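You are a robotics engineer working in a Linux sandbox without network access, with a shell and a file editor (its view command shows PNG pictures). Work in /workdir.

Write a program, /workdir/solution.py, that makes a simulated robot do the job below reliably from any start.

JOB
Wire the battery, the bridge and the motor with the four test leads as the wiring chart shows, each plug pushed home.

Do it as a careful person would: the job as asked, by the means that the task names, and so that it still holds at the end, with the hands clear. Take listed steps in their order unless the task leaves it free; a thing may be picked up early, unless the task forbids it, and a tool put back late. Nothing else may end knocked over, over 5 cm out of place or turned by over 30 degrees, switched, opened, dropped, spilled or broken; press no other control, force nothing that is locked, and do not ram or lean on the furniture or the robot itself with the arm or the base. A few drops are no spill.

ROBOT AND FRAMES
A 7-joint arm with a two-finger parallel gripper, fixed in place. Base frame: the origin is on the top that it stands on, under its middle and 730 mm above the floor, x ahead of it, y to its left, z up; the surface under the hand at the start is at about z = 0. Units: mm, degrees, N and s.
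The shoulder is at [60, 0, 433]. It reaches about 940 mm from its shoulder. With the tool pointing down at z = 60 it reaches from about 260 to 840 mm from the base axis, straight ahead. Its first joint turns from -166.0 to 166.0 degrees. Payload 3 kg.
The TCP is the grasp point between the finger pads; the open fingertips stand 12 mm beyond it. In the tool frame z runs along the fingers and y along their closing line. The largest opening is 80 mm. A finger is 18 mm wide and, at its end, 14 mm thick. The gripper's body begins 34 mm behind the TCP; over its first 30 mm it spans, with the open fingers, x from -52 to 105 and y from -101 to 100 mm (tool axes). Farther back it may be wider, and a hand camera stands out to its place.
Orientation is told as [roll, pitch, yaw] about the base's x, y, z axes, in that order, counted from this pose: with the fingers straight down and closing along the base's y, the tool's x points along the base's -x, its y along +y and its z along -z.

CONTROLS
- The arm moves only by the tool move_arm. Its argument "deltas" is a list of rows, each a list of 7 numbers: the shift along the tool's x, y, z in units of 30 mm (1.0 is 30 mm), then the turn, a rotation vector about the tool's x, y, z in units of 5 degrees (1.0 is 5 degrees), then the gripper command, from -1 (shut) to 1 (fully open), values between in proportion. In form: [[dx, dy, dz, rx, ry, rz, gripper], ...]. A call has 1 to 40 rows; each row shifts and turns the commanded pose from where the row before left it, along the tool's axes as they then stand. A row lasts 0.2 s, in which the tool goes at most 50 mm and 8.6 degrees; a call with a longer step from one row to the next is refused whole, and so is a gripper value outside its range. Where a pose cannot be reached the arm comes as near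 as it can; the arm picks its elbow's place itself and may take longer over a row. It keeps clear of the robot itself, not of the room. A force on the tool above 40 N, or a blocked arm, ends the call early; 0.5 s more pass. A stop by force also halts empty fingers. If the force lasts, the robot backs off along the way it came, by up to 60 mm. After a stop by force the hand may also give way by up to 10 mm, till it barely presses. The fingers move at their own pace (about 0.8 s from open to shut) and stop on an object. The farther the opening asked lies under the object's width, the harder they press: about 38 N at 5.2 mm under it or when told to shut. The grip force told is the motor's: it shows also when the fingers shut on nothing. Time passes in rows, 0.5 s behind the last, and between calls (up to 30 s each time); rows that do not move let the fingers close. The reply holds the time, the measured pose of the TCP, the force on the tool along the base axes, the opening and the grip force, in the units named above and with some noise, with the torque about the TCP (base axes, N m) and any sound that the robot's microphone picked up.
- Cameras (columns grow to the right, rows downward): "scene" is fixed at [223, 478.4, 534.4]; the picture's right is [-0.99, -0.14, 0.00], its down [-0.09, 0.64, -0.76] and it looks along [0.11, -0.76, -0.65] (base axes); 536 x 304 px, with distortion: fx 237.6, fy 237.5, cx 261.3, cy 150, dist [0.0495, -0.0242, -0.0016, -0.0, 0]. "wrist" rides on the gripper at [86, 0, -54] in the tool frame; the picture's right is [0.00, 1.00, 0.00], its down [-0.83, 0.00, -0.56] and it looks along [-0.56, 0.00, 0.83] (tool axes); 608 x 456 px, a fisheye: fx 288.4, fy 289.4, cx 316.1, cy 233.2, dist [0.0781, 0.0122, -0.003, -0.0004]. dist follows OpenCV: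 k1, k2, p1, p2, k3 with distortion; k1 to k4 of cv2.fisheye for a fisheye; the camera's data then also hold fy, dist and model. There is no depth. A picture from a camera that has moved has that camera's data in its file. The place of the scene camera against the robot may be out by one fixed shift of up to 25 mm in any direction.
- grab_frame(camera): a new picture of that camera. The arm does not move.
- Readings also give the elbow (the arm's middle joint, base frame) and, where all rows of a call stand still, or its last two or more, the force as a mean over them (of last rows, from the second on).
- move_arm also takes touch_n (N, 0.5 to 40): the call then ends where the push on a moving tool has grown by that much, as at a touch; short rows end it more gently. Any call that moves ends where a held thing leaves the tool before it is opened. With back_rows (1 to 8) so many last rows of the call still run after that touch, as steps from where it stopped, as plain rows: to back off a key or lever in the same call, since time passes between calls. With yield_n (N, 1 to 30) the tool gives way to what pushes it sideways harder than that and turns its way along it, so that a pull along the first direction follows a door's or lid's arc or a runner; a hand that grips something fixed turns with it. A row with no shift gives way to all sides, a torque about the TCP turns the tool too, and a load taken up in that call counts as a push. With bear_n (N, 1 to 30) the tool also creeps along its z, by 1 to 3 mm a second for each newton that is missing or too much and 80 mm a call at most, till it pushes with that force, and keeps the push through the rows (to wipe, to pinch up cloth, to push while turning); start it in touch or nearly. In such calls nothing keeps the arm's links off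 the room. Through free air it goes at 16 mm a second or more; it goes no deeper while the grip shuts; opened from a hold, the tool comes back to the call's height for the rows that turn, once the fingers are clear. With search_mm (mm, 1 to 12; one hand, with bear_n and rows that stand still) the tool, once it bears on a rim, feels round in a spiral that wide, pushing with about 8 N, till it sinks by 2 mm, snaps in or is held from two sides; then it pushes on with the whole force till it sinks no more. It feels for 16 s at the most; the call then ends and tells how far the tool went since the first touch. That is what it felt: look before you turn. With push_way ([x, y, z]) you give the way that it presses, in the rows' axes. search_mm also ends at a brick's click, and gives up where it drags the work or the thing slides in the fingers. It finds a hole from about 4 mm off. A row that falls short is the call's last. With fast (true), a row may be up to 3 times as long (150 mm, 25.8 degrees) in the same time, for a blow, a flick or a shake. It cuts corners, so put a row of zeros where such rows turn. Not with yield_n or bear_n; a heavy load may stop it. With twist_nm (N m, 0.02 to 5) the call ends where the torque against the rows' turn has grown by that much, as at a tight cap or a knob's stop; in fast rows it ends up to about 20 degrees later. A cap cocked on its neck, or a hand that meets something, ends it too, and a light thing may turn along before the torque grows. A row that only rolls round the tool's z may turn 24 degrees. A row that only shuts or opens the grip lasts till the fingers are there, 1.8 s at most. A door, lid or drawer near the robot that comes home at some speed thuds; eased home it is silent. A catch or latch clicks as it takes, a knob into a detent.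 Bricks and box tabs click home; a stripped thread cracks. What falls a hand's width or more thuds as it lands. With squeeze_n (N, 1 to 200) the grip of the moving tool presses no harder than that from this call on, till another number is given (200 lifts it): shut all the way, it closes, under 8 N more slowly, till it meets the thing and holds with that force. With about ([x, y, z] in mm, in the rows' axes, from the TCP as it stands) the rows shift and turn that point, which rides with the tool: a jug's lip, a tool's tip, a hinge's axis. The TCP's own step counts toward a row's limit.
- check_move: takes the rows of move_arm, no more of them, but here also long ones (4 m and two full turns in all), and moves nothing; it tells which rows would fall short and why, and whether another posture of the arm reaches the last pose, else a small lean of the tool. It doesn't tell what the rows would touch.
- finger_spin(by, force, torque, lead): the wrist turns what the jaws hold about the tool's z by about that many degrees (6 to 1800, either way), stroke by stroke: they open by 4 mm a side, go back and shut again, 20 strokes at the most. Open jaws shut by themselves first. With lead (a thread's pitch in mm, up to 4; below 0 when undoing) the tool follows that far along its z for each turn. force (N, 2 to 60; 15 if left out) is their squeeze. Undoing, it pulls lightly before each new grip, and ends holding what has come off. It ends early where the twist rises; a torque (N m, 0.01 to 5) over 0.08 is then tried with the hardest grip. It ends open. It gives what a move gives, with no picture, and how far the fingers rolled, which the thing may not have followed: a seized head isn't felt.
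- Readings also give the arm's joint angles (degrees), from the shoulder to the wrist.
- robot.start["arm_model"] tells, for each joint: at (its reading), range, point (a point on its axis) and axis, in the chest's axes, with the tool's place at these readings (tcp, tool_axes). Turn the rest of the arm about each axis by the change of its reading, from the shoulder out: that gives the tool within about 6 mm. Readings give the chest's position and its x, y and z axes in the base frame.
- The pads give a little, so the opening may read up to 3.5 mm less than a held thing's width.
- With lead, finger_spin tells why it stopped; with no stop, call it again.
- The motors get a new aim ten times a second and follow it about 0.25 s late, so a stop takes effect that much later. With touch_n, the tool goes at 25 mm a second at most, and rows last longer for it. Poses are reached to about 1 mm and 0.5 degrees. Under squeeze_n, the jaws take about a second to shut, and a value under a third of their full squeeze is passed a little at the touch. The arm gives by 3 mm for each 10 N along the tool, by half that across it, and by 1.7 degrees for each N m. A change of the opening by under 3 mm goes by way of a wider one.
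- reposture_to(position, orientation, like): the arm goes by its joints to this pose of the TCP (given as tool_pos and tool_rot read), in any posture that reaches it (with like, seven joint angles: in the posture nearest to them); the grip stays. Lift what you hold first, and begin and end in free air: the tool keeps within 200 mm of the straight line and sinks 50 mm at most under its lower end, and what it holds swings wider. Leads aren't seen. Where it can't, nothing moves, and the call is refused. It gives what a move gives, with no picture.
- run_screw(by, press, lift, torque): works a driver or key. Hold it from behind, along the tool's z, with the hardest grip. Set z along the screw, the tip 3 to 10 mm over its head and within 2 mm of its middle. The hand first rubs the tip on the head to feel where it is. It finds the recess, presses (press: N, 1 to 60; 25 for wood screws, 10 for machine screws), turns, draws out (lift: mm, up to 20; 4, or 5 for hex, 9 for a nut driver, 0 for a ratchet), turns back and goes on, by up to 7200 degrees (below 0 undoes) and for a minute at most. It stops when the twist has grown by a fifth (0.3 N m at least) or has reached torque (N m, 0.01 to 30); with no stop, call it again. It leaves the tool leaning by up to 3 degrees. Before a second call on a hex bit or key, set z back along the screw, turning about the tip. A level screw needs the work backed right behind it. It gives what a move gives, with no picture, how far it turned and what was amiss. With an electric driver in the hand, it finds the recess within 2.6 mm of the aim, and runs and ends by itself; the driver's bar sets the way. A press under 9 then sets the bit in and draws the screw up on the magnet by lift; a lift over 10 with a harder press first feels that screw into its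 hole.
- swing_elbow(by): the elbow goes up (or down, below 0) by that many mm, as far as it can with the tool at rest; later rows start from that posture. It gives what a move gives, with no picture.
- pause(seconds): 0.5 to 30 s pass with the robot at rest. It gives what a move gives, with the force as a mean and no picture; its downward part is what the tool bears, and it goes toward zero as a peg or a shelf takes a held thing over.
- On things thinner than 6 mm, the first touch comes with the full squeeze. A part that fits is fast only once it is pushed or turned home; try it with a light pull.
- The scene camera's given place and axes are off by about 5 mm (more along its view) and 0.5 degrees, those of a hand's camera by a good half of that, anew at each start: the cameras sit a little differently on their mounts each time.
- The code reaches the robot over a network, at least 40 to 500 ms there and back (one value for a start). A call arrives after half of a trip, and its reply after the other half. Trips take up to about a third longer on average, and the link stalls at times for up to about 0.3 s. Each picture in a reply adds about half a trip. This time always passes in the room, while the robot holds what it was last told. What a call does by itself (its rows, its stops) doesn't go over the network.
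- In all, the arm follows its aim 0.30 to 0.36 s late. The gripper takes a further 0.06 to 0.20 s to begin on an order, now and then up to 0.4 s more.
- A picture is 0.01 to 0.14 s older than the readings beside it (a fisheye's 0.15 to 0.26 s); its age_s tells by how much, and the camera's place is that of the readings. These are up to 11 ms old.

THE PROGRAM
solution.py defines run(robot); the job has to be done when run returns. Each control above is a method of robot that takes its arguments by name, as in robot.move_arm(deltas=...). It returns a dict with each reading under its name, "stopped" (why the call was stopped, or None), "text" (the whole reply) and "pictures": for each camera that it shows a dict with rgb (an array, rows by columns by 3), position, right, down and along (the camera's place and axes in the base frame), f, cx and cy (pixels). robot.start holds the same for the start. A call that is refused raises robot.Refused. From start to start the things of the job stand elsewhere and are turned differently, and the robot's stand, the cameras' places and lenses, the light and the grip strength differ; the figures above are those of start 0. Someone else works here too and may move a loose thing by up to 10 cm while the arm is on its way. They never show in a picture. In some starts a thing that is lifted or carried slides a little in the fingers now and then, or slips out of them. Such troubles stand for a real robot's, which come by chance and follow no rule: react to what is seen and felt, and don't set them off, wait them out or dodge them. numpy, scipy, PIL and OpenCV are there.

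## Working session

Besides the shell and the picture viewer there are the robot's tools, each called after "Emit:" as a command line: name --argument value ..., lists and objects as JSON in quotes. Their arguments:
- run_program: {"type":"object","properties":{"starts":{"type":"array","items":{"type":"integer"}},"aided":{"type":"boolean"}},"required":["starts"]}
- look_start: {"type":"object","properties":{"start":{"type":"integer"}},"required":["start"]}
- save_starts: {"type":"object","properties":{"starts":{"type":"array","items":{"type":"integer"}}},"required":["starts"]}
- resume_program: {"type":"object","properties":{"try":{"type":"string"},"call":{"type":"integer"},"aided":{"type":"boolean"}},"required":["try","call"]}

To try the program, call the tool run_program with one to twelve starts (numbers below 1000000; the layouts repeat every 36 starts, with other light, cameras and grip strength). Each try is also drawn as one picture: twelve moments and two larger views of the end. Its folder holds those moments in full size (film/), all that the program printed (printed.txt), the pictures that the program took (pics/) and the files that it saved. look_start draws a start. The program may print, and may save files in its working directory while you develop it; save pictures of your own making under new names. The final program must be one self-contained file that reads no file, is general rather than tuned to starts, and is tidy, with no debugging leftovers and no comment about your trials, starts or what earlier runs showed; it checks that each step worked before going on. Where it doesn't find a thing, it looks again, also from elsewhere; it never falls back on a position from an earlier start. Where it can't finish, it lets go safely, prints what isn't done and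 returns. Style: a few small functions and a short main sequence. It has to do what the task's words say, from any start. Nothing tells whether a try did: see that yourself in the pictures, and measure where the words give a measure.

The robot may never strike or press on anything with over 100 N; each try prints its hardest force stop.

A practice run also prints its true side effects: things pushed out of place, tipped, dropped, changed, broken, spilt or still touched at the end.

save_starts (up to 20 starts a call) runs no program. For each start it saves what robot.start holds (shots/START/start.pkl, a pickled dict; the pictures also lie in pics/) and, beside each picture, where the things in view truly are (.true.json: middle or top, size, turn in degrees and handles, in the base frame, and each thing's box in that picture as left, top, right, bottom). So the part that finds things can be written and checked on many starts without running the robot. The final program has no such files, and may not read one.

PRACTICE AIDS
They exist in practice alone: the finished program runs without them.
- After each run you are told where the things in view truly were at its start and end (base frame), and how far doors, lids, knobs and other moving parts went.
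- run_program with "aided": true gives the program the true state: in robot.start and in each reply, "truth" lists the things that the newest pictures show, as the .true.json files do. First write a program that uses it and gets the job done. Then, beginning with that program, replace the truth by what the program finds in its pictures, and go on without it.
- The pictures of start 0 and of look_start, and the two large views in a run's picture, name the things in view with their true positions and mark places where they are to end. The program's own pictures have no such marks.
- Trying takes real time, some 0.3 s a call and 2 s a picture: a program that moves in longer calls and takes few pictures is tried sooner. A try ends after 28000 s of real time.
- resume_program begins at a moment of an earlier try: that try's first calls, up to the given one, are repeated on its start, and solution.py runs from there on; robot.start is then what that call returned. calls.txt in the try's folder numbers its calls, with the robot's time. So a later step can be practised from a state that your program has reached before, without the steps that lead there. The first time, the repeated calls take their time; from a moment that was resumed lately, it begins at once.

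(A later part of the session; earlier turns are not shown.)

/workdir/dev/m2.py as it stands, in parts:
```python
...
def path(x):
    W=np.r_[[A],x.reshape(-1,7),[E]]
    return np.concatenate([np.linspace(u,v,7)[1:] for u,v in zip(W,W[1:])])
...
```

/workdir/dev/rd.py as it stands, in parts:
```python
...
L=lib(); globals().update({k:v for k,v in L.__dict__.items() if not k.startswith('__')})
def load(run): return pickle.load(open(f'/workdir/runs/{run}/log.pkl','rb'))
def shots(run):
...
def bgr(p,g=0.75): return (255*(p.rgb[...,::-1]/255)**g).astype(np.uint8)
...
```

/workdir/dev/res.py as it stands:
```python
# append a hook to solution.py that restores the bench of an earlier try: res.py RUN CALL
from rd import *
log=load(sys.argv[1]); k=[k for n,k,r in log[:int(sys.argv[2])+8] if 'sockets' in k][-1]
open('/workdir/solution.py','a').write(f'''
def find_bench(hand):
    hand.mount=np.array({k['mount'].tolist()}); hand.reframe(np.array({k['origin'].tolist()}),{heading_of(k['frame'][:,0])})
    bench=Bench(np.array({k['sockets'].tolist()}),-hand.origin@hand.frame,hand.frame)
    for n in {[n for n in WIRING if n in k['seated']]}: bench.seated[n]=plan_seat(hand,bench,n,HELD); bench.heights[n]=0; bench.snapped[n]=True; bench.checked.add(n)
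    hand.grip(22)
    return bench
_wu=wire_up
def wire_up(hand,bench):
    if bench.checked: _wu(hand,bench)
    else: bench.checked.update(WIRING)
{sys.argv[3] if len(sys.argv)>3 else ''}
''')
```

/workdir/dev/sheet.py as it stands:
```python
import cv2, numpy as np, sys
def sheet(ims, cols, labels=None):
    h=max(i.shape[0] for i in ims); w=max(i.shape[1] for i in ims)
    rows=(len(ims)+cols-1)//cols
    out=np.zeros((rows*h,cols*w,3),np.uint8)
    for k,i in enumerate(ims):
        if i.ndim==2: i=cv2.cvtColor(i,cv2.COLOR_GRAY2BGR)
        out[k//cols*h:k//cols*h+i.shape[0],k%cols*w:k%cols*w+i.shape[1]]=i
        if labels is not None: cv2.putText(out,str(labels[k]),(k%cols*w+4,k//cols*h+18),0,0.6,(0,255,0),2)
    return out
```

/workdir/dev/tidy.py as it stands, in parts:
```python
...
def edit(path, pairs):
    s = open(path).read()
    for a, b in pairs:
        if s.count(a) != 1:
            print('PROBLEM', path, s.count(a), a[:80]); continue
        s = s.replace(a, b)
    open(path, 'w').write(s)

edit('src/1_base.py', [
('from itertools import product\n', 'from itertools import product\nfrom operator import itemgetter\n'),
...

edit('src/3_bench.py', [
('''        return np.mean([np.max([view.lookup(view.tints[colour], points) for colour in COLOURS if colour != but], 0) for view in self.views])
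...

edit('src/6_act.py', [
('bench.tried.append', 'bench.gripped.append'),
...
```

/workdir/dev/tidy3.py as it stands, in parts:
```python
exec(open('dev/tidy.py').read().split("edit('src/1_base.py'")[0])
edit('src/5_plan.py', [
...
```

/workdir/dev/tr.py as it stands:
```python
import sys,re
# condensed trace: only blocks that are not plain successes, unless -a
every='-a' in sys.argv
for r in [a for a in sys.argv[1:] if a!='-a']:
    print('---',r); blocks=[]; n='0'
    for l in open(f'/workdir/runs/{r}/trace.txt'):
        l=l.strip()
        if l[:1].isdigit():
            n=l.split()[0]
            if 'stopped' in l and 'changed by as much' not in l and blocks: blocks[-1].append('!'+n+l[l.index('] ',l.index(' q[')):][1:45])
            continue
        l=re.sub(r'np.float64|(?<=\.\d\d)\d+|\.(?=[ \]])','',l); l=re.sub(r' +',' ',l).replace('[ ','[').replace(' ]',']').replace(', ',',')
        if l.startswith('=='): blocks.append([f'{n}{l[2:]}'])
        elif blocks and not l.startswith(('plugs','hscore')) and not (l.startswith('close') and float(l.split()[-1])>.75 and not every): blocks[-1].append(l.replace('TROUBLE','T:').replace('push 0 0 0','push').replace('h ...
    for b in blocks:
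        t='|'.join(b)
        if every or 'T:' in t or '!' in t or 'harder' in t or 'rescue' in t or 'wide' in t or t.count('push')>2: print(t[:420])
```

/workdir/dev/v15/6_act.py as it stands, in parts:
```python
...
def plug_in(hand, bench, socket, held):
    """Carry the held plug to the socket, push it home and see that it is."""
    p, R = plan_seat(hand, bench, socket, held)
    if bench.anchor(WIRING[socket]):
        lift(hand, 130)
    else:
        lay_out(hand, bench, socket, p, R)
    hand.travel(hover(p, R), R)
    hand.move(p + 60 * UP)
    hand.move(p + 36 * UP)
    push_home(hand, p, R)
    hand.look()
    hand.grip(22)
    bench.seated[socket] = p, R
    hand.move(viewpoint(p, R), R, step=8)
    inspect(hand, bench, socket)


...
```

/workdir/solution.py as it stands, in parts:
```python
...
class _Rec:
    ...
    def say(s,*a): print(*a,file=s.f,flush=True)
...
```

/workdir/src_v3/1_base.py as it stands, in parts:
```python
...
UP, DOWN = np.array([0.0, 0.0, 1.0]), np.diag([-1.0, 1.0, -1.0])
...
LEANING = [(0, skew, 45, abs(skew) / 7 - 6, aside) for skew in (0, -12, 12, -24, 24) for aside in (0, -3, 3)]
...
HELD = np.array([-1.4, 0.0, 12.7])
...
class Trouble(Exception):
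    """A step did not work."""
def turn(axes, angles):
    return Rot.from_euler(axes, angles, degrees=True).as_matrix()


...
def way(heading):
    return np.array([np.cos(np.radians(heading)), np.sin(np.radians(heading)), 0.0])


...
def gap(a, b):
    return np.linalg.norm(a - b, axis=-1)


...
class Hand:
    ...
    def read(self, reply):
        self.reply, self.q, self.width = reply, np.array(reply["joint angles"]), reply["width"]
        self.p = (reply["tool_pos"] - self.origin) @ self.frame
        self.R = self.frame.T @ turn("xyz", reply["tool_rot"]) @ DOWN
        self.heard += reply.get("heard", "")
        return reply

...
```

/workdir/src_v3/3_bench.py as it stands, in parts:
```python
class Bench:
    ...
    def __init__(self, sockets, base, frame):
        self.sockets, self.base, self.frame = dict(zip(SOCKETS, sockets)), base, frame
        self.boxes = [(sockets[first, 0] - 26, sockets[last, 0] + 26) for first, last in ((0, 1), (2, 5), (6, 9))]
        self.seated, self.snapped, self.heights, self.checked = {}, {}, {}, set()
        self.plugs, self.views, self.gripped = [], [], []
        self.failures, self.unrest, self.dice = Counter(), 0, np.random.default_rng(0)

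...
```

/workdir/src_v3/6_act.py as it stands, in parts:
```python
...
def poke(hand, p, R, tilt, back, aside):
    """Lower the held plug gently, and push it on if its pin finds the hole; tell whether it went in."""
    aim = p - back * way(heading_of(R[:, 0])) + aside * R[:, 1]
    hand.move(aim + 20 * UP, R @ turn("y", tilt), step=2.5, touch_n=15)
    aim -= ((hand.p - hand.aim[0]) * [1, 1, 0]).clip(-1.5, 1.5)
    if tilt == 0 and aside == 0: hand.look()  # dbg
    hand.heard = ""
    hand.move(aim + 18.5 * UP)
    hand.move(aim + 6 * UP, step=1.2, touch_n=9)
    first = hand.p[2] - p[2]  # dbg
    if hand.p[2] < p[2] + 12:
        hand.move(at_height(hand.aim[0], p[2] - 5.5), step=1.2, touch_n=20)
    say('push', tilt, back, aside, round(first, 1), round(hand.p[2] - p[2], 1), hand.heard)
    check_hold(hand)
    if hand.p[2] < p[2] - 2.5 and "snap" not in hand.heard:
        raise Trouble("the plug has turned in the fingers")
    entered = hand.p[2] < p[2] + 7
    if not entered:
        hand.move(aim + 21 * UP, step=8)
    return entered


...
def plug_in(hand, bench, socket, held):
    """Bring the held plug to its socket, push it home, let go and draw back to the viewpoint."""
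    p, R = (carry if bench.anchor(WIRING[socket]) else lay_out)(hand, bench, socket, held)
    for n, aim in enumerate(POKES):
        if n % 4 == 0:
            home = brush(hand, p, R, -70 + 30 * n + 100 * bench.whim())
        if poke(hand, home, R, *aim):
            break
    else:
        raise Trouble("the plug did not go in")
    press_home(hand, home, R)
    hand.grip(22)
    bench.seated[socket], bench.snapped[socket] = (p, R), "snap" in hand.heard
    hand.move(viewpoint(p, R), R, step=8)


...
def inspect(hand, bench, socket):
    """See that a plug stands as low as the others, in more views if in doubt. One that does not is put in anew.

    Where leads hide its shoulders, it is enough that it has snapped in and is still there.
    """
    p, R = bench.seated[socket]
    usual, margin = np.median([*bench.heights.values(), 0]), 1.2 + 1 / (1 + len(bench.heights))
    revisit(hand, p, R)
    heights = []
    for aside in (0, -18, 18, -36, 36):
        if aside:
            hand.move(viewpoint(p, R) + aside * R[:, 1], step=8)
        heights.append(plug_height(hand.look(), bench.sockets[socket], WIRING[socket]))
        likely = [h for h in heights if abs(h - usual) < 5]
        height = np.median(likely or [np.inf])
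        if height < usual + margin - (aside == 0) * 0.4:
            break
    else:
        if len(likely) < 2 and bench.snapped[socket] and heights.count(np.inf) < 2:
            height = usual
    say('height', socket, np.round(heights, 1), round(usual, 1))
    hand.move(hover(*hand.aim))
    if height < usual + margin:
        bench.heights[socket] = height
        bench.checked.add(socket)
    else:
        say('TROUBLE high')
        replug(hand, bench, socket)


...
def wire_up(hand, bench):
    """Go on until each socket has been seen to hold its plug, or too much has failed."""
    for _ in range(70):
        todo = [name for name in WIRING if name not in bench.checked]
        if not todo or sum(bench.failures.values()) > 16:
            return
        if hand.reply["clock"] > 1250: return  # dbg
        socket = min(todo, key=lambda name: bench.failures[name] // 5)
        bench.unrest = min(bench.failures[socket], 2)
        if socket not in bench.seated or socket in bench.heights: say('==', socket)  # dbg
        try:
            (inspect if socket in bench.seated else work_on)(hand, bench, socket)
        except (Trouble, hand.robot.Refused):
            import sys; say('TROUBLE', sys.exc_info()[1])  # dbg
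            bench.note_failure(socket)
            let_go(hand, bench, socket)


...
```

Emit:
run_program --starts '[141,143,124]' --aided true

```text
start 141: the program ran to its end; ended at 700 s after 366 calls; force stops 0; side effects: none; picture: runs/029_start141/film.png
truly, at the start (base frame, mm): red test lead middle [307.0, -99.0, 2.0]; red test plug middle [318.0, -221.0, 6.0], turned -165.0 degrees; red test plug middle [359.0, -210.0, 6.0], turned -165.0 degrees; black test lead middle [382.0, -35.0, 3.0]; black test plug middle [399.0, -151.0, 6.0], turned -170.0 degrees; black test plug middle [440.0, -144.0, 6.0], turned -170.0 degrees; blue test lead middle [489.0, -376.0, 2.0]; blue test plug middle [411.0, -281.0, 6.0], turned 29.0 degrees; blue test plug middle [448.0, -261.0, 6.0], turned 29.0 degrees; yellow test lead middle [698.0, -330.0, 2.0]; yellow test plug middle [593.0, -283.0, 6.0], turned 69.0 degrees; yellow test plug middle [608.0, -243.0, 6.0], turned 69.0 degrees
truly, at the end (base frame, mm): red test lead middle [441.0, 19.0, 54.0]; red test plug middle [393.0, 78.0, 53.0], turned 76.0 degrees; red test plug middle [511.0, -40.0, 53.0], turned 175.0 degrees; black test lead middle [484.0, 18.0, 58.0]; black test plug middle [541.0, -70.0, 53.0], turned 174.0 degrees; black test plug middle [422.0, 49.0, 53.0], turned -35.0 degrees; blue test lead middle [645.0, -167.0, 66.0]; blue test plug middle [740.0, -269.0, 53.0], turned -135.0 degrees; blue test plug middle [571.0, -100.0, 53.0], turned 175.0 degrees; yellow test lead middle [671.0, -201.0, 75.0]; yellow test plug middle [600.0, -129.0, 53.0], turned -174.0 degrees; yellow test plug middle [770.0, -300.0, 53.0], turned 55.0 degrees; wiring chart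 middle [718.0, 19.0, 133.0], turned -46.0 degrees

start 143: the program ran to its end; ended at 810 s after 418 calls; force stops 0; side effects: none; picture: runs/029_start143/film.png
truly, at the start (base frame, mm): red test lead middle [81.0, 417.0, 7.0]; red test plug middle [200.0, 437.0, 6.0], turned -71.0 degrees; red test plug middle [187.0, 477.0, 6.0], turned -71.0 degrees; black test lead middle [17.0, 344.0, 2.0]; black test plug middle [79.0, 450.0, 6.0], turned -20.0 degrees; black test plug middle [39.0, 464.0, 6.0], turned -20.0 degrees; blue test lead middle [365.0, 649.0, 2.0]; blue test plug middle [331.0, 532.0, 6.0], turned 154.0 degrees; blue test plug middle [294.0, 550.0, 6.0], turned 154.0 degrees; yellow test lead middle [256.0, 701.0, 2.0]; yellow test plug middle [196.0, 610.0, 6.0], turned 159.0 degrees; yellow test plug middle [157.0, 625.0, 6.0], turned 159.0 degrees
truly, at the end (base frame, mm): red test lead middle [-36.0, 481.0, 52.0]; red test plug middle [-114.0, 428.0, 53.0], turned 54.0 degrees; red test plug middle [5.0, 547.0, 53.0], turned -85.0 degrees; black test lead middle [-49.0, 524.0, 57.0]; black test plug middle [35.0, 576.0, 53.0], turned -95.0 degrees; black test plug middle [-84.0, 458.0, 53.0], turned 55.0 degrees; blue test lead middle [138.0, 676.0, 67.0]; blue test plug middle [234.0, 776.0, 53.0], turned 45.0 degrees; blue test plug middle [64.0, 606.0, 53.0], turned -94.0 degrees; yellow test lead middle [162.0, 709.0, 72.0]; yellow test plug middle [94.0, 636.0, 53.0], turned -84.0 degrees; yellow test plug middle [262.0, 805.0, 53.0], turned -140.0 degrees; wiring chart middle [-40.0, 759.0, 133.0], turned 44.0 degrees

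start 124: the program ran to its end; ended at 617 s after 316 calls; force stops 0; side effects: none; picture: runs/029_start124/film.png
truly, at the start (base frame, mm): red test lead middle [367.0, 160.0, 2.0]; red test plug middle [484.0, 195.0, 6.0], turned -63.0 degrees; red test plug middle [466.0, 232.0, 6.0], turned -63.0 degrees; black test lead middle [187.0, 283.0, 2.0]; black test plug middle [307.0, 259.0, 6.0], turned -91.0 degrees; black test plug middle [308.0, 301.0, 6.0], turned -91.0 degrees; blue test lead middle [678.0, 127.0, 2.0]; blue test plug middle [556.0, 129.0, 6.0], turned 79.0 degrees; blue test plug middle [564.0, 171.0, 6.0], turned 79.0 degrees; yellow test lead middle [699.0, 283.0, 2.0]; yellow test plug middle [584.0, 242.0, 6.0], turned 100.0 degrees; yellow test plug middle [577.0, 284.0, 6.0], turned 100.0 degrees; wiring chart middle [495.0, 560.0, 133.0], turned 3.0 degrees
truly, at the end (base frame, mm): red test lead middle [317.0, 365.0, 51.0]; red test plug middle [390.0, 383.0, 53.0], turned -140.0 degrees; black test lead middle [336.0, 405.0, 57.0]; black test plug middle [432.0, 383.0, 53.0], turned -140.0 degrees; black test plug middle [264.0, 383.0, 53.0], turned 9.0 degrees; blue test lead middle [580.0, 380.0, 67.0]; blue test plug middle [714.0, 383.0, 53.0], turned -90.0 degrees; blue test plug middle [474.0, 383.0, 53.0], turned -140.0 degrees; yellow test lead middle [612.0, 391.0, 70.0]; yellow test plug middle [516.0, 383.0, 53.0], turned -130.0 degrees; yellow test plug middle [756.0, 383.0, 53.0], turned 0.0 degrees; wiring chart middle [495.0, 560.0, 133.0], turned 3.0 degrees
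```

```bash
cd /workdir/dev; python tr.py 029_start141 029_start143 029_start124; python - <<'EOF'
from rd import *
np.set_printoptions(suppress=True,linewidth=200,precision=1)
X=np.array([0,42,168,210,252,294,408,450,492,534.])
for run,o,h in (('029_start141',(392.5,78.4),-45),('029_start143',(-113.7,427.9),45),('029_start124',(222,383),0)):
    log=load(run); k=[k for n,k,r in log if 'sockets' in k][-1]
    S=k['sockets']@k['frame'].T+k['origin']; T=np.array([*o,0])+X[:,None]*way(h)
    print(run,k['mount']); print(((S-T)@turn('z',h)).T)
    t=[r['truth'] for n,k,r in log if r.get('truth')][-1]
    print([(x['name'][:3],x['centre'],x['tilt']) for x in t if 'plug' in x['name']])
EOF
```

```text
--- 029_start141
252 COMMON|pick [265 -310 6] -85 0 -3 3.8|brush -0.6|push 15.1 15.1|push -3.5 0 0 14.8 14.8|push 3.5 0 0 15.3 15.3|push -5 1.2 0 14.6 14.6|brush -0.5|push -2 0 0 14.8 14.8|push 2 0 0 15.1 15.1|push -5 3.4 0 14.5 14.5|push 7 0 0 14.8 14.8|brush -0.7|push 0 0 2.2 15.1 15.1|push 0 0 -2.2 15.2 15.2|push -5 6 0 7.8 5.0|harder -0.3 snap|h COMMON [-0.1] -0.1
--- 029_start143
158 OUT A|pick [280 -221 6] -140 0 0 2.5|lay out -100 -50|brush -0.7|push 14.9 14.9|push -3.5 0 0 14.7 14.7|push 3.5 0 0 15.2 15.2|push -5 1.2 0 14.4 14.4|brush -0.8|push -2 0 0 14.8 14.8|push 2 0 0 15.1 15.1|push -5 3.4 0 8.3 1.0 snap|h OUT A [-0] -0.5
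296 COMMON|pick [307 -306 6] -83 0 0 3.1|brush -4.2|push 13.7 13.7|push -3.5 0 0 13.8 13.8|push 3.5 0 0 13.4 13.4|push -5 1.2 0 14.0 14.0|brush -4.4|push -2 0 0 13.9 13.9|push 2 0 0 13.4 13.4|push -5 3.4 0 14.0 14.0|push 7 0 0 12.8 12.8|brush -4.4|push 0 0 2.2 13.5 13.5|push 0 0 -2.2 13.5 13.5|push -5 6 0 13.8 13.8|push 11 0 0 11.8 5.6|harder -5.1|h COMMON [0] -0.5
--- 029_start124
029_start141 [-0.3 -1.4 -5.7 -0.4  0.1 -0.2]
[[ 0.7  0.7  0.3  0.2  0.1  0.  -0.2 -0.2 -0.2 -0.2]
 [ 0.3  0.3 -0.1 -0.2 -0.2 -0.3 -0.5 -0.7 -0.8 -0.8]
 [41.6 41.6 41.6 41.6 42.  42.  41.6 41.6 41.6 41.6]]
[('red', [393.0, 78.0, 53.0], 0), ('red', [511.0, -40.0, 53.0], 0), ('bla', [541.0, -70.0, 53.0], 1), ('bla', [422.0, 49.0, 53.0], 0), ('blu', [740.0, -269.0, 53.0], 0), ('blu', [571.0, -100.0, 53.0], 0), ('yel', [600.0, -129.0, 53.0], 0), ('yel', [770.0, -300.0, 53.0], 1)]
029_start143 [-2.7 -1.3  2.1  0.1 -0.   0.2]
[[-0.8 -0.8 -0.3 -0.3 -0.3 -0.3 -0.1 -0.2 -0.2 -0.2]
 [-0.8 -0.6 -0.4 -0.3 -0.1 -0.1  0.1  0.3  0.4  0.7]
 [40.3 40.3 40.3 40.3 40.7 40.7 40.3 40.3 40.3 40.3]]
[('red', [-114.0, 428.0, 53.0], 0), ('red', [5.0, 547.0, 53.0], 0), ('bla', [35.0, 576.0, 53.0], 0), ('bla', [-84.0, 458.0, 53.0], 0), ('blu', [234.0, 776.0, 53.0], 0), ('blu', [64.0, 606.0, 53.0], 1), ('yel', [94.0, 636.0, 53.0], 0), ('yel', [262.0, 805.0, 53.0], 62)]
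029_start124 [ 0.2  0.6 -0.8  0.  -0.4  0.1]
[[-1.  -0.9 -0.2 -0.2 -0.4 -0.5 -0.5 -0.6 -0.7 -0.8]
 [ 0.3  0.3 -0.2 -0.3 -0.4 -0.4 -0.7 -0.6 -0.6 -0.8]
 [39.7 39.7 39.7 39.7 40.2 40.2 39.7 39.7 39.7 39.7]]
[('red', [222.0, 383.0, 53.0], 0), ('red', [390.0, 383.0, 53.0], 0), ('bla', [432.0, 383.0, 53.0], 0), ('bla', [264.0, 383.0, 53.0], 0), ('blu', [714.0, 383.0, 53.0], 0), ('blu', [474.0, 383.0, 53.0], 0), ('yel', [516.0, 383.0, 53.0], 0), ('yel', [756.0, 383.0, 53.0], 0)]
```

```bash
cd /workdir/dev; python - <<'EOF'
from rd import *
np.set_printoptions(suppress=True,linewidth=200,precision=1)
run='029_start143'; log=load(run); last=None
k=[k for n,k,r in log if 'sockets' in k][-1]; F,o=k['frame'],k['origin']
prev=None
for i,(n,kk,r) in enumerate(log):
    if 'tool_pos' in r: last=r
    if r.get('truth') and 300<i<392:
        R=turn('xyz',last['tool_rot'])@DOWN
        t=min((t for t in r['truth'] if 'yellow test plug' in t['name']),key=lambda t:gap(np.array(t['centre']),np.array(last['tool_pos'])))
        if i<322 or i>368 or 'stopped' in r['text'] and i%3==0: print(i,n[:4],kk.get('touch_n',''),(np.array(t['centre'])-o)@F,(np.array(t['centre'])-last['tool_pos'])@R,t['tilt'],t['yaw'],'w',last['width'],'F',last['wrist_force'],'z',last['tool_pos'][2],r.get('heard',''))
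P=[p for p in shots(run) if p.i>296]
P=[P[2],P[3],P[-1]]
ims=[bgr(p) for p in P]+[cv2.resize(bgr(P[-1])[190:304,240:392],None,fx=4,fy=4,interpolation=cv2.INTER_CUBIC)]
cv2.imwrite('a.png',sheet(ims,2,[p.i for p in P]+['']))
EOF
```

```text
301 grab  [ 307.5 -307.4    6. ] [ 26.6 -66.5 275.3] 90 35.0 w 22.0 F [0.9, 0.0, 0.3] z 274.6 
302 repo  [ 307.5 -307.4    6. ] [-38.6   0.4  97. ] 90 35.0 w 22.0 F [-0.8, 0.1, 1.1] z 101.8 
303 move  [ 307.5 -307.4    6. ] [-38.7   0.4  97.1] 90 35.0 w 22.0 F [-0.4, -0.1, 0.0] z 102.0 
304 grab  [ 307.5 -307.4    6. ] [-38.7   0.4  97.1] 90 35.0 w 22.0 F [-0.4, -0.1, 0.0] z 102.0 
305 move  [ 307.5 -307.4    6. ] [-18.5   1.2  32.7] 90 35.0 w 22.0 F [0.3, 0.2, 0.5] z 42.2 
306 move 5 [ 304.6 -306.    11. ] [2.6 3.9 9.3] 105 4.0 w 22.0 F [0.2, 0.3, -0.5] z 15.7 
307 move  [ 308.2 -305.3   12. ] [3.3 0.3 8.5] 108 -44.0 w 11.2 F [0.2, -0.6, 0.5] z 15.7 
308 move  [ 307.5 -306.   126. ] [3.4 0.4 8.5] 108 -43.0 w 11.2 F [-0.2, 0.4, 0.1] z 129.6 
309 repo  [ 415.3 -171.9  131. ] [2.7 0.1 8.4] 65 159.0 w 11.2 F [0.7, 0.1, -0.6] z 139.2 
310 repo  [527.4 -37.9 140. ] [3.5 0.3 8.3] 18 127.0 w 11.2 F [-0.3, 0.3, -0.8] z 148.3 
311 move  [532.4  -6.1 115. ] [ 3.5 -0.   8.5] 18 127.0 w 11.2 F [-0.2, 0.3, -0.2] z 123.5 
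312 move  [533.8  -6.1  91. ] [2.7 0.  8.6] 18 127.0 w 11.2 F [0.9, -0.3, -0.8] z 99.0 
313 move 8 [537.3 -15.3  79. ] [3.  0.2 8.6] 18 127.0 w 11.2 F [-0.5, 0.3, -1.6] z 87.2 
314 move 4 [537.3 -15.3  66. ] [3.2 0.3 8.3] 18 127.0 w 11.2 F [-0.4, 0.4, 0.3] z 74.1 
315 move 8 [540.9 -11.7  67. ] [ 3.7 -0.5  8.3] 18 127.0 w 11.2 F [0.3, -1.1, 0.4] z 75.5 
316 move 15 [533.1  -6.8  70. ] [3.4 0.2 8.9] 18 127.0 w 11.2 F [-0.8, 0.3, 0.2] z 78.7 
317 move  [533.8  -6.1  70. ] [3.1 0.2 8. ] 18 127.0 w 11.2 F [-0.7, -0.4, 0.0] z 77.9 
318 move 9 [533.8  -4.7  66. ] [3.  0.4 8.3] 18 127.0 w 11.2 F [0.1, -0.1, 1.0] z 74.0 
319 move  [533.1  -5.4  71. ] [ 3.1 -0.5  8.5] 18 127.0 w 11.2 F [0.3, -0.3, 0.5] z 79.2 
320 move 15 [532.4  -4.6  72. ] [2.9 0.4 8.2] 15 127.0 w 11.2 F [0.4, -0.1, 0.0] z 79.6 
321 move  [533.1  -5.4  70. ] [2.8 0.2 8.4] 15 127.0 w 11.2 F [-0.1, -0.2, -0.4] z 77.7 
330 move 9 [533.8  -3.2  66. ] [3.3 0.1 9. ] 14 126.0 w 11.2 F [0.5, 1.0, 0.7] z 74.3 
333 move 4 [539.5   1.   66. ] [ 3.  -0.2  8.1] 18 126.0 w 11.2 F [-0.3, 1.0, 0.2] z 73.9 
345 move 9 [536.   -2.5  66. ] [3.7 0.1 8.5] 13 126.0 w 11.1 F [0.2, 0.0, 1.5] z 74.3 
360 move 9 [536.7  -6.1  66. ] [ 2.7 -0.3  8.4] 18 126.0 w 11.1 F [-0.5, 0.4, 1.1] z 73.8 
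369 move 20 [535.3  -1.8  59. ] [3.2 0.1 6.1] 44 124.0 w 11.2 F [-9.4, 1.8, 24.3] z 65.9 
370 move  [536.7   2.4  55. ] [ 2.1 -0.8 12. ] 59 -155.0 w 22.1 F [-0.5, 0.1, -0.5] z 66.1 
371 move 8 [533.9  -0.4  54. ] [-7.   1.6  7.1] 62 -144.0 w 22.1 F [-0.2, 0.1, -0.3] z 55.3 
372 move  [535.3   1.   54. ] [-7.7  0.6  7.6] 60 -145.0 w 10.9 F [0.6, 0.7, 0.5] z 55.3 
373 move 28 [535.3   1.   54. ] [-7.6  0.4  7.4] 60 -145.0 w 10.9 F [0.1, -1.9, 5.1] z 55.2 
374 move  [533.1   0.3  53. ] [-6.1  2.3  7.6] 62 -140.0 w 22.3 F [0.9, -0.6, 0.6] z 55.2 
375 move  [533.1   0.3  53. ] [-23.2   1.9  87.6] 62 -140.0 w 22.3 F [-0.9, 0.0, -0.5] z 98.7 
376 move  [533.1   0.3  53. ] [-23.2   2.1  87.6] 62 -140.0 w 22.3 F [-0.3, -0.2, 0.1] z 98.7 
377 grab  [533.1   0.3  53. ] [-23.2   2.1  87.6] 62 -140.0 w 22.3 F [-0.3, -0.2, 0.1] z 98.7 
378 move  [533.1   0.3  53. ] [ 13.7   1.5 170.2] 62 -140.0 w 22.3 F [0.1, -0.5, 1.2] z 183.2 
379 repo  [294.9   0.2  53. ] [ 81.9 -81.2 102.6] 0 -84.0 w 22.3 F [0.5, 0.0, -0.6] z 183.3 
380 move  [294.9   0.2  53. ] [ 43.9 -81.4  20. ] 0 -84.0 w 22.3 F [0.3, 0.4, 1.0] z 98.2 
381 grab  [294.9   0.2  53. ] [ 43.9 -81.4  20. ] 0 -84.0 w 22.3 F [0.3, 0.4, 1.0] z 98.2 
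382 move  [294.9   0.2  53. ] [ 81.9 -81.6 102.4] 0 -84.0 w 22.3 F [0.5, -0.7, -0.1] z 183.4 
383 repo  [294.9   0.2  53. ] [ 110.8 -176.    85. ] 0 -84.0 w 22.3 F [-0.4, -0.9, 0.0] z 183.6 
384 repo  [294.9   0.2  53. ] [  49.2 -291.4  134.7] 0 -84.0 w 22.3 F [-0.5, -0.3, -0.6] z 183.4 
385 move  [294.9   0.2  53. ] [  12.  -290.5   51.1] 0 -84.0 w 22.3 F [0.2, -0.1, 0.3] z 98.3 
386 grab  [294.9   0.2  53. ] [  12.  -290.5   51.1] 0 -84.0 w 22.3 F [0.2, -0.1, 0.3] z 98.3 
387 move  [294.9   0.2  53. ] [  48.7 -291.4  133.5] 0 -84.0 w 22.3 F [0.3, -0.5, 0.4] z 182.6 
388 repo  [294.9   0.2  53. ] [  90.6 -167.5  105.4] 0 -84.0 w 22.3 F [0.5, -0.2, 0.8] z 183.4 
389 repo  [294.9   0.2  53. ] [ 50.5 -64.8 132.9] 0 -84.0 w 22.3 F [0.1, -0.9, 1.0] z 182.8 
390 move  [294.9   0.2  53. ] [ 13.9 -65.9  49. ] 0 -84.0 w 22.3 F [0.0, -0.9, 0.1] z 97.6 
391 grab  [294.9   0.2  53. ] [ 13.9 -65.9  49. ] 0 -84.0 w 22.3 F [0.0, -0.9, 0.1] z 97.6 
```

View /workdir/dev/a.png

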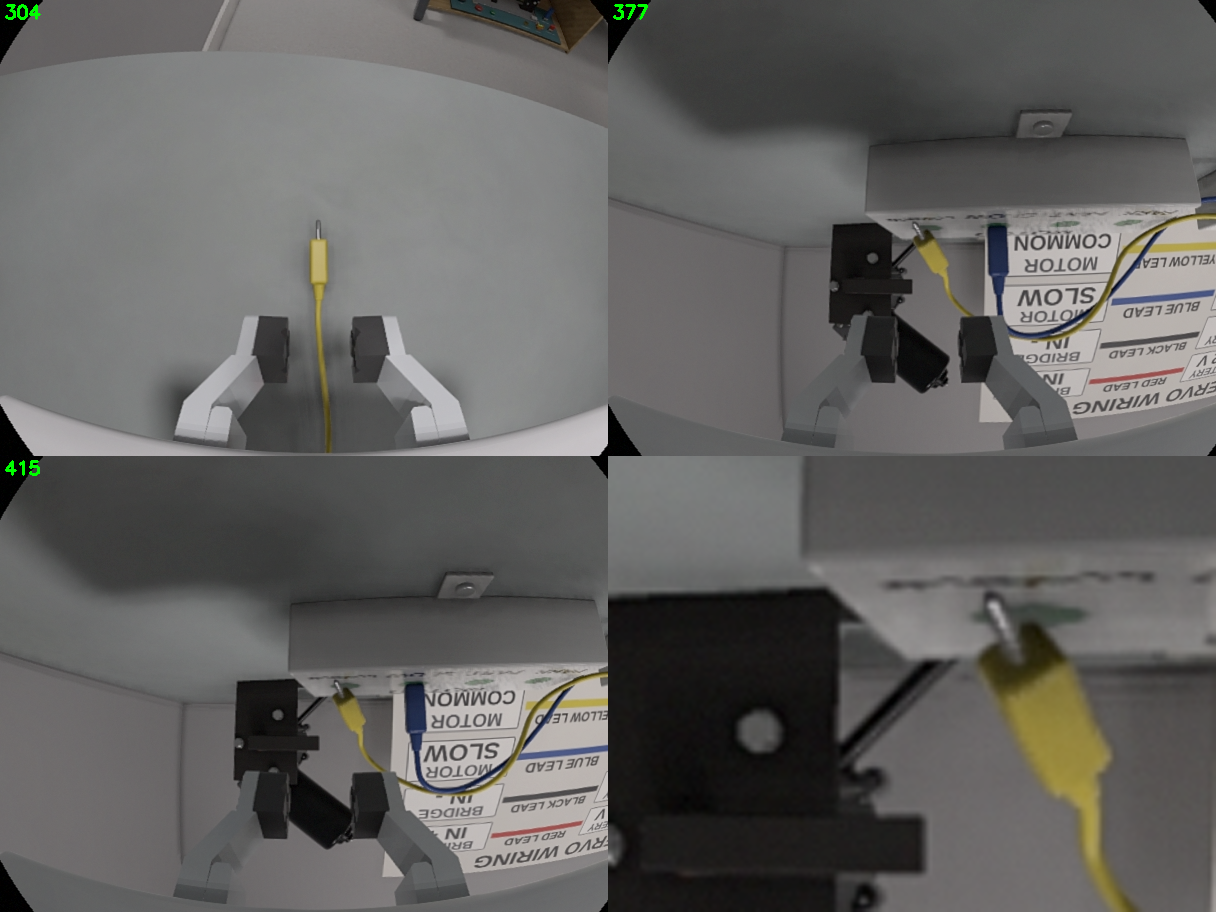

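```bash
cd /workdir/dev; ls -d ../runs/*/ | sed 's/.*runs.//' | cut -c1-3 | uniq -c | tr '\n' ';'; echo; for r in ../runs/0{18,19,20,21,22,25,29}_*; do [ -f $r/trace.txt ] && grep -h "^push\|^harder\|^height\|^brush\|^TROUBLE" $r/trace.txt | awk -v r=$(basename $r) '/^brush/{b=$2} /^push/{n++; l=$0} /^harder/{l=l" "$0} /^TROUBLE/{if(n)print r,"FAIL",n,b,l,$0; n=0} /^height/{if(n)print r,(l~/snap/?"snap":"NOSNAP"),n,b,l,$0; n=0}'; done > snap.txt; cut -d' ' -f2 snap.txt | sort | uniq -c; grep -v " snap [0-9]" snap.txt | cut -c1-150; awk '$2=="snap"{print $3}' snap.txt | sort -n | uniq -c | tr '\n' ';'; echo; awk '$4>2.5||$4<-2.5' snap.txt | cut -c1-110
```

```text
      1 002;      1 004;      1 005;      6 006;      3 007;      1 008;      3 009;      3 010;      2 011;      3 012;      4 013;      6 014;     10 015;      4 016;      2 017;      1 018;      3 019;     12 020;     12 021;     12 022;     12 023;     12 024;      1 025;      1 026;      1 027;     12 028;      3 029;
      3 FAIL
      5 NOSNAP
    327 snap
018_start26 NOSNAP 2 -1.7 push -5 5 0 0.6  harder -6.3  height OUT B [inf 8.4 inf inf inf] 0.0
018_start26 NOSNAP 4 -1.9 push -5 1.5 0 6.1  harder -6.2  height OUT B [-0.3] 0.0
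020_start8 FAIL 12 -1.7 push 12 0 0 16.3 16.3  TROUBLE the plug did not go in
021_start15 FAIL 12 -1.6 push 11 0 0 16.5 16.5  TROUBLE the plug did not go in
021_start23 NOSNAP 2 -1.8 push -3.5 0 0 11.2 -6.8  harder -6.8  height IN+ [inf inf inf inf inf] -0.3
021_start23 FAIL 3 2.2 push 3.5 0 0 8.6 6.2  harder 1.1 snap TROUBLE the arm did not get to its place
025_start127 NOSNAP 2 -0.8 push -3.5 0 0 10.7 4.9  harder -1.3  height COMMON [5.  5.5 4.7 5.5 4.7] -0.4
029_start143 NOSNAP 12 -4.4 push 11 0 0 11.8 5.6  harder -5.1  height COMMON [0.] -0.5
    226 1;     43 2;     23 3;     12 4;     14 5;      3 6;      3 7;      1 9;      1 10;      1 11;
020_start5 snap 3 -3.1 push 2 0 0 7.4 0.8 snap height +12 V [-0.4] -0.1
020_start8 snap 2 -2.9 push -5 1.2 0 9.5 3.0  harder 2.1 snap height OUT B [2.8 3.  2.8 3.  2.8] -0.1
020_start8 snap 3 -2.6 push 2 0 0 8.3 3.2  harder 1.5 snap height OUT B [3.  3.3 3.  3.  3.5] -0.1
020_start8 snap 1 -2.6 push -2 0 0 12.7 3.4 snap harder 1.3 snap height OUT B [3.  3.3 3.  3.  3. ] -0.1
021_start23 snap 1 -6.6 push 0 0 0 7.0 -2.4 snap height IN+ [-0.3] -0.3
021_start8 snap 1 -2.7 push 0 0 0 8.7 1.5 snap height OUT B [2.6 3.1 2.9 3.4 3.1] -0.0
022_start30 snap 1 -3.2 push 0 0 0 7.9 0.6 snap height +12 V [-0.9] -0.5
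022_start32 snap 1 -2.9 push 0 0 0 7.6 1.1 snap height +12 V [-0.6] -0.1
029_start124 snap 1 -3.6 push 0 0 0 7.1 0.5 snap height OUT B [-1.] -0.9
029_start141 snap 1 -2.9 push 0 0 0 7.6 0.8 snap height IN+ [-0.1] 0.0
029_start141 snap 2 -3.1 push -3.5 0 0 6.9 0.6 snap height IN- [0.1] -0.1
029_start141 snap 1 -2.9 push 0 0 0 6.7 0.6 snap height OUT A [-0.2] -0.1
029_start141 snap 1 -2.7 push 0 0 0 7.5 1.2 snap height OUT B [0.] -0.1
029_start143 NOSNAP 12 -4.4 push 11 0 0 11.8 5.6  harder -5.1  height COMMON [0.] -0.5
```

```bash
cd /workdir/dev; cat > grips.py <<'EOF'
from rd import *
import os
np.set_printoptions(suppress=True,linewidth=200,precision=1)
rows=[]
for d in sorted(glob.glob('/workdir/runs/02[2-9]_*')+glob.glob('/workdir/runs/03*')):
    run=os.path.basename(d)
    if not os.path.exists(d+'/log.pkl'): continue
    log=load(run); S=[(i,n,k,r) for i,(n,k,r) in enumerate(log) if 'tool_pos' in r and r.get('truth')]
    for a in range(2,len(S)-6):
        i,n,k,r=S[a]
        if S[a-1][3]['width']>18 and 8<r['width']<17.5 and r['tool_pos'][2]<30 and abs(r['tool_rot'][0])+abs(r['tool_rot'][1])>40:
            out=[]
            for b in (a-2,a-1,a,a+1,a+4):
                rr=S[b][3]; R=turn('xyz',rr['tool_rot'])@DOWN
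                t=min((t for t in rr['truth'] if 'plug' in t['name']),key=lambda t:gap(np.array(t['centre']),np.array(rr['tool_pos'])+12*R[:,2]))
                out.append(((np.array(t['centre'])-rr['tool_pos'])@R,t['tilt'],t['centre'][2],rr['tool_pos'][2]))
            rows.append((run,i,t['name'][:3],out,S[a-1][3]['stopped'],r['width']))
pickle.dump(rows,open('grips.pkl','wb'))
H=np.array([r[3][3][0] for r in rows]); T=np.array([r[3][3][1] for r in rows])
print(len(rows),'held',np.percentile(H,[2,50,98],axis=0),'tilt',np.percentile(T,[2,10,50,90,98]))
for run,i,c,out,st,w in rows:
    if abs(out[3][1]-90)>4 or abs(out[3][0][0]-0.5)>2: print(run,i,c,*[f"{o[0]}t{o[1]}z{o[2]:.0f}/{o[3]:.1f}".replace(' ','') for o in out[:4]],bool(st),w)
EOF
python grips.py
```

```text
132 held [[-1.  -0.5 12.4]
 [ 0.3  0.1 14.2]
 [ 2.1  0.8 15.3]] tilt [89. 90. 90. 91. 94.]
029_start124 200 yel [-20.32.229.4]t90z6/41.1 [-1.1.712.8]t90z6/15.7 [-1.8-0.311.9]t90z6/15.7 [-1.60.512.8]t90z209/219.2 False 11.3
029_start141 263 yel [-16.2-3.932.1]t90z6/40.1 [4.1-2.914.1]t101z9/16.0 [3.9-0.113.7]t101z9/15.9 [4.2-0.314.]t101z123/129.9 False 11.2
029_start143 307 yel [-18.51.232.7]t90z6/42.2 [2.63.99.3]t105z11/15.7 [3.30.38.5]t108z12/15.7 [3.40.48.5]t108z126/129.6 False 11.2
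```

```bash
cd /workdir; cat > dev/tidy4.py <<'EOF'
exec(open('dev/tidy.py').read().split("edit('src/1_base.py'")[0])
edit('src/6_act.py', [
('''hand.heard)


def viewpoint''', '''hand.heard)
    if "snap" not in hand.heard:
        raise Trouble("the plug did not snap in")


def viewpoint'''),
('''    bench.seated[socket], bench.snapped[socket] = (p, R), "snap" in hand.heard
''', '''    bench.seated[socket] = p, R
'''),
('if len(likely) < 2 and bench.snapped[socket] and heights', 'if len(likely) < 2 and heights'),
])
edit('src/3_bench.py', [
('self.seated, self.snapped, self.heights, self.checked = {}, {}, {}, set()', 'self.seated, self.heights, self.checked = {}, {}, set()'),
])
EOF
python dev/tidy4.py; sed -i 's/bench.snapped\[n\]=True; //' dev/res.py; sed -n '/^def press_home/,/^def viewpoint/p' src/6_act.py; sh dev/build2.sh; cat >> solution.py <<'EOF'

# practice hook: tip the plug in the fingers by gripping with another lean, and miss some snaps
_take, _ph, COUNT = take, press_home, Counter()
def take(hand, bench, plug, manner):
    COUNT['take'] += manner in LEANING
    lean = {2: 31, 5: 60, 9: 33}.get(COUNT['take']) if manner in LEANING else None
    if lean:
        say('HOOK lean', lean); _take(hand, bench, plug, (*manner[:2], lean, *manner[3:])); return HELD
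    return _take(hand, bench, plug, manner)
def press_home(hand, p, R):
    COUNT['press'] += 1
    if COUNT['press'] in (1, 5, 8):
        say('HOOK deaf'); hand.heard = ''
    _ph(hand, p, R)
EOF
sed -i 's/hand.reply\["clock"\] > 1250/hand.reply["clock"] > 2200/' solution.py
```

```text
def press_home(hand, p, R):
    """If the plug has stuck short of home, let the socket set it upright, grip it anew and push harder."""
    depth = hand.p[2] - p[2]
    if depth > 1.5 or "snap" not in hand.heard:
        hand.grip(22)
        hand.move(p + max(depth, 0) * UP, R, step=3, touch_n=8)
        hand.grip(0)
        hand.move(p - 6.5 * UP, step=1.2, touch_n=28)
        say('harder', round(hand.p[2] - p[2], 1), hand.heard)
    if "snap" not in hand.heard:
        raise Trouble("the plug did not snap in")


def viewpoint(p, R):
```

Emit:
run_program --starts '[143,141,127,122]' --aided true

```text
start 143: the program ran to its end; ended at 2205 s after 1123 calls; force stops 0; side effects: none; picture: runs/030_start143/film.png
truly, at the start (base frame, mm): red test lead middle [81.0, 417.0, 7.0]; red test plug middle [200.0, 437.0, 6.0], turned -71.0 degrees; red test plug middle [187.0, 477.0, 6.0], turned -71.0 degrees; black test lead middle [17.0, 344.0, 2.0]; black test plug middle [79.0, 450.0, 6.0], turned -20.0 degrees; black test plug middle [39.0, 464.0, 6.0], turned -20.0 degrees; blue test lead middle [365.0, 649.0, 2.0]; blue test plug middle [331.0, 532.0, 6.0], turned 154.0 degrees; blue test plug middle [294.0, 550.0, 6.0], turned 154.0 degrees; yellow test lead middle [256.0, 701.0, 2.0]; yellow test plug middle [196.0, 610.0, 6.0], turned 159.0 degrees; yellow test plug middle [157.0, 625.0, 6.0], turned 159.0 degrees
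truly, at the end (base frame, mm): red test lead middle [-85.0, 443.0, 64.0]; red test plug middle [-114.0, 428.0, 53.0], turned -104.0 degrees; red test plug middle [5.0, 547.0, 53.0], turned 91.0 degrees; black test lead middle [-33.0, 482.0, 60.0]; black test plug middle [-84.0, 457.0, 53.0], turned -24.0 degrees; black test plug middle [35.0, 576.0, 53.0], turned -94.0 degrees; blue test lead middle [138.0, 681.0, 65.0]; blue test plug middle [65.0, 606.0, 53.0], turned -95.0 degrees; yellow test lead middle [168.0, 698.0, 72.0]; yellow test plug middle [94.0, 636.0, 53.0], turned -84.0 degrees; wiring chart middle [-40.0, 759.0, 133.0], turned 44.0 degrees

start 141: the program ran to its end; ended at 1265 s after 636 calls; force stops 0; side effects: none; picture: runs/030_start141/film.png
truly, at the start (base frame, mm): red test lead middle [307.0, -99.0, 2.0]; red test plug middle [318.0, -221.0, 6.0], turned -165.0 degrees; red test plug middle [359.0, -210.0, 6.0], turned -165.0 degrees; black test lead middle [382.0, -35.0, 3.0]; black test plug middle [399.0, -151.0, 6.0], turned -170.0 degrees; black test plug middle [440.0, -144.0, 6.0], turned -170.0 degrees; blue test lead middle [489.0, -376.0, 2.0]; blue test plug middle [411.0, -281.0, 6.0], turned 29.0 degrees; blue test plug middle [448.0, -261.0, 6.0], turned 29.0 degrees; yellow test lead middle [698.0, -330.0, 2.0]; yellow test plug middle [593.0, -283.0, 6.0], turned 69.0 degrees; yellow test plug middle [608.0, -243.0, 6.0], turned 69.0 degrees
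truly, at the end (base frame, mm): red test lead middle [438.0, 10.0, 48.0]; red test plug middle [511.0, -40.0, 53.0], turned 175.0 degrees; red test plug middle [392.0, 78.0, 53.0], turned 76.0 degrees; black test lead middle [467.0, -12.0, 53.0]; black test plug middle [541.0, -70.0, 53.0], turned -104.0 degrees; black test plug middle [422.0, 49.0, 53.0], turned 145.0 degrees; blue test lead middle [638.0, -177.0, 68.0]; blue test plug middle [740.0, -270.0, 53.0], turned -45.0 degrees; blue test plug middle [571.0, -100.0, 54.0], turned 176.0 degrees; yellow test lead middle [661.0, -207.0, 76.0]; yellow test plug middle [600.0, -130.0, 53.0], turned -175.0 degrees; yellow test plug middle [770.0, -299.0, 54.0], turned 54.0 degrees; wiring chart middle [718.0, 19.0, 133.0], turned -46.0 degrees

start 127: the program ran to its end; ended at 1262 s after 595 calls; force stops 0; side effects: none; picture: runs/030_start127/film.png
truly, at the start (base frame, mm): red test lead middle [193.0, -359.0, 2.0]; red test plug middle [159.0, -477.0, 6.0], turned 174.0 degrees; red test plug middle [200.0, -481.0, 6.0], turned 174.0 degrees; black test lead middle [282.0, -278.0, 2.0]; black test plug middle [252.0, -397.0, 6.0], turned 176.0 degrees; black test plug middle [293.0, -400.0, 6.0], turned 176.0 degrees; blue test lead middle [190.0, -672.0, 3.0]; blue test plug middle [131.0, -565.0, 6.0], turned 19.0 degrees; blue test plug middle [172.0, -552.0, 6.0], turned 20.0 degrees; yellow test lead middle [221.0, -604.0, 3.0]; yellow test plug middle [262.0, -489.0, 6.0], turned -29.0 degrees; yellow test plug middle [299.0, -509.0, 6.0], turned -29.0 degrees; wiring chart middle [556.0, -484.0, 133.0], turned -86.0 degrees
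truly, at the end (base frame, mm): red test lead middle [409.0, -302.0, 61.0]; red test plug middle [383.0, -222.0, 53.0], turned -90.0 degrees; red test plug middle [383.0, -390.0, 53.0], turned -140.0 degrees; black test lead middle [385.0, -311.0, 77.0]; black test plug middle [383.0, -432.0, 53.0], turned 140.0 degrees; black test plug middle [383.0, -264.0, 53.0], turned 9.0 degrees; blue test lead middle [366.0, -573.0, 66.0]; blue test plug middle [383.0, -713.0, 53.0], turned -89.0 degrees; blue test plug middle [383.0, -474.0, 53.0], turned 130.0 degrees; yellow test lead middle [372.0, -642.0, 68.0]; yellow test plug middle [383.0, -756.0, 53.0], turned -10.0 degrees; yellow test plug middle [383.0, -516.0, 53.0], turned 51.0 degrees; wiring chart middle [556.0, -484.0, 133.0], turned -86.0 degrees

start 122: the program ran to its end; ended at 1328 s after 644 calls; force stops 0; side effects: none; picture: runs/030_start122/film.png
truly, at the start (base frame, mm): red test lead middle [248.0, 17.0, 3.0]; red test plug middle [357.0, 74.0, 6.0], turned -53.0 degrees; red test plug middle [331.0, 107.0, 6.0], turned -51.0 degrees; black test lead middle [343.0, 108.0, 2.0]; black test plug middle [464.0, 88.0, 6.0], turned -89.0 degrees; black test plug middle [464.0, 130.0, 6.0], turned -89.0 degrees; blue test lead middle [674.0, 66.0, 2.0]; blue test plug middle [559.0, 24.0, 6.0], turned 100.0 degrees; blue test plug middle [552.0, 66.0, 6.0], turned 100.0 degrees; yellow test lead middle [744.0, 157.0, 2.0]; yellow test plug middle [625.0, 129.0, 6.0], turned 93.0 degrees; yellow test plug middle [622.0, 171.0, 6.0], turned 93.0 degrees; wiring chart middle [463.0, 461.0, 133.0], turned 2.0 degrees
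truly, at the end (base frame, mm): red test lead middle [314.0, 321.0, 60.0]; red test plug middle [390.0, 283.0, 53.0], turned -151.0 degrees; red test plug middle [222.0, 283.0, 53.0], turned -131.0 degrees; black test lead middle [333.0, 304.0, 56.0]; black test plug middle [432.0, 283.0, 53.0], turned -140.0 degrees; black test plug middle [264.0, 282.0, 54.0], turned 20.0 degrees; blue test lead middle [582.0, 283.0, 69.0]; blue test plug middle [714.0, 283.0, 53.0], turned -89.0 degrees; blue test plug middle [474.0, 283.0, 53.0], turned -150.0 degrees; yellow test lead middle [632.0, 267.0, 66.0]; yellow test plug middle [756.0, 283.0, 53.0], turned 100.0 degrees; yellow test plug middle [516.0, 283.0, 53.0], turned 140.0 degrees; wiring chart middle [463.0, 461.0, 133.0], turned 2.0 degrees
```

```bash
cd /workdir/dev; python tr.py 030_start143 | sed -E 's/push [-0-9. ]+\|/./g' | cut -c1-330; for s in 141 127 122; do echo "-- $s"; grep -h "TROUBLE\|HOOK\|rescue" ../runs/030_start$s/trace.txt | cut -c1-50 | tr '\n' ';'; echo; done; python - <<'EOF'
from rd import *
for s in (143,141,127,122):
    log=load(f'030_start{s}'); T={}
    for n,k,r in log[-40:]:
        for t in r.get('truth') or []:
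            if 'plug' in t['name']: T[t['name'][:3],round(t['centre'][0]/20),round(t['centre'][1]/20)]=(t['centre'][2],t['tilt'])
    print(s,T)
EOF
```

```text
--- 030_start143
12 IN+|pick [246 -177 6] -27 0 0 3.3|lay out -92 -40|brush -1.1|push 7.4 0.9 snap|HOOK deaf|harder -5.2|T: the plug did not snap in
70 IN+|pick [101 -308 6] -108 0 0 2.8|HOOK lean 31|lay out -76 -40|brush 0.8|....brush 0.8|....brush 0.8|....T: the plug did not go in
406 +12 V|T: no loose red plug was found within reach
413 +12 V|rescue|lay out -92 -40|brush 0.6|push 7.3 1.2 snap
481 +12 V|rescue|lay out -84 -40|brush 1.8|push 7.9 1.0 snap
515 +12 V|pick [190 -342 6] -85 0 0 3.4|brush -0.9|.push -3.5 0 0 7.0 0.4 snap|HOOK deaf|harder -6.2|T: the plug did not snap in
559 +12 V|pick [130 -270 6] -103 0 0 5.3|HOOK lean 60|T: something is in the fingers' way
669 0 V|pick [134 -304 6] -94 0 0 2.9|brush -0.3|.push -3.5 0 0 6.8 0.5 snap|HOOK deaf|harder -0.3|T: the plug did not snap in
713 0 V|shift [101 -249 18] -123 -> [88 -252 6] -116 (0,0,20,0,0) 2.1|T: the black plug is not where it was
722 0 V|pick [94 -252 6] -128 -12 0 3.6|HOOK lean 33|brush 0.7|....brush 0.8|..push -5 3.4 0 7.3 1.3 snap|h 0 V [0.8] -0.2
906 COMMON|pick [306 -309 6] -80 0 0 3.6|brush -3.1|....brush -3.5|....brush -3.3|...harder 0.2 snap|h COMMON [-1] -0.5
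1001 0 V|h 0 V [2 1.3 1.5 1.3 1.5] -0.5|T: high|brush -0.2|push 7.1 1.2 snap
1032 0 V|h 0 V [1 12 1.3 1 1.5] -0.5|T: high|brush -4.2|.harder -2.6|T: the plug did not snap in
-- 141
HOOK deaf;TROUBLE the plug did not snap in;HOOK lean 31;HOOK lean 60;TROUBLE something is in the fingers' way;HOOK deaf;TROUBLE the plug did not snap in;rescue;rescue;rescue;HOOK deaf;TROUBLE the plug did not snap in;HOOK lean 33;
-- 127
HOOK deaf;TROUBLE the plug did not snap in;HOOK lean 31;TROUBLE the plug did not go in;HOOK lean 60;TROUBLE something is in the fingers' way;HOOK deaf;TROUBLE the plug did not snap in;HOOK lean 33;HOOK deaf;TROUBLE the plug did not snap in;
-- 122
HOOK deaf;TROUBLE the plug did not snap in;HOOK lean 31;TROUBLE the plug did not go in;HOOK lean 60;TROUBLE something is in the fingers' way;HOOK deaf;TROUBLE the plug did not snap in;HOOK lean 33;TROUBLE the plug did not go in;HOOK deaf;TROUBLE the plug did not snap in;
143 {('red', -6, 21): (53.0, 0), ('red', 0, 27): (53.0, 0), ('bla', 6, 16): (120.0, 88), ('bla', 2, 29): (53.0, 0), ('blu', 12, 39): (53.0, 0), ('blu', 3, 30): (53.0, 1), ('yel', 5, 32): (53.0, 0), ('yel', 13, 40): (53.0, 0), ('bla', 2, 19): (172.0, 52), ('bla', -3, 22): (227.0, 2), ('bla', -5, 24): (87.0, 2), ('bla', -5, 23): (68.0, 2), ('bla', -4, 23): (53.0, 1)}
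141 {('red', 26, -2): (53.0, 0), ('red', 20, 4): (53.0, 0), ('bla', 27, -4): (53.0, 0), ('bla', 21, 2): (53.0, 0), ('blu', 37, -14): (53.0, 1), ('blu', 29, -5): (54.0, 1), ('yel', 30, -6): (53.0, 1), ('yel', 38, -15): (54.0, 1)}
127 {('red', 19, -11): (53.0, 0), ('red', 19, -20): (53.0, 0), ('bla', 19, -22): (53.0, 0), ('bla', 19, -13): (53.0, 0), ('blu', 19, -36): (53.0, 1), ('blu', 19, -24): (53.0, 0), ('yel', 19, -38): (53.0, 0), ('yel', 19, -26): (53.0, 0)}
122 {('red', 20, 14): (53.0, 0), ('red', 11, 14): (53.0, 0), ('bla', 22, 14): (53.0, 0), ('bla', 13, 14): (54.0, 1), ('blu', 36, 14): (53.0, 0), ('blu', 24, 14): (53.0, 0), ('yel', 38, 14): (53.0, 1), ('yel', 26, 14): (53.0, 0)}
```

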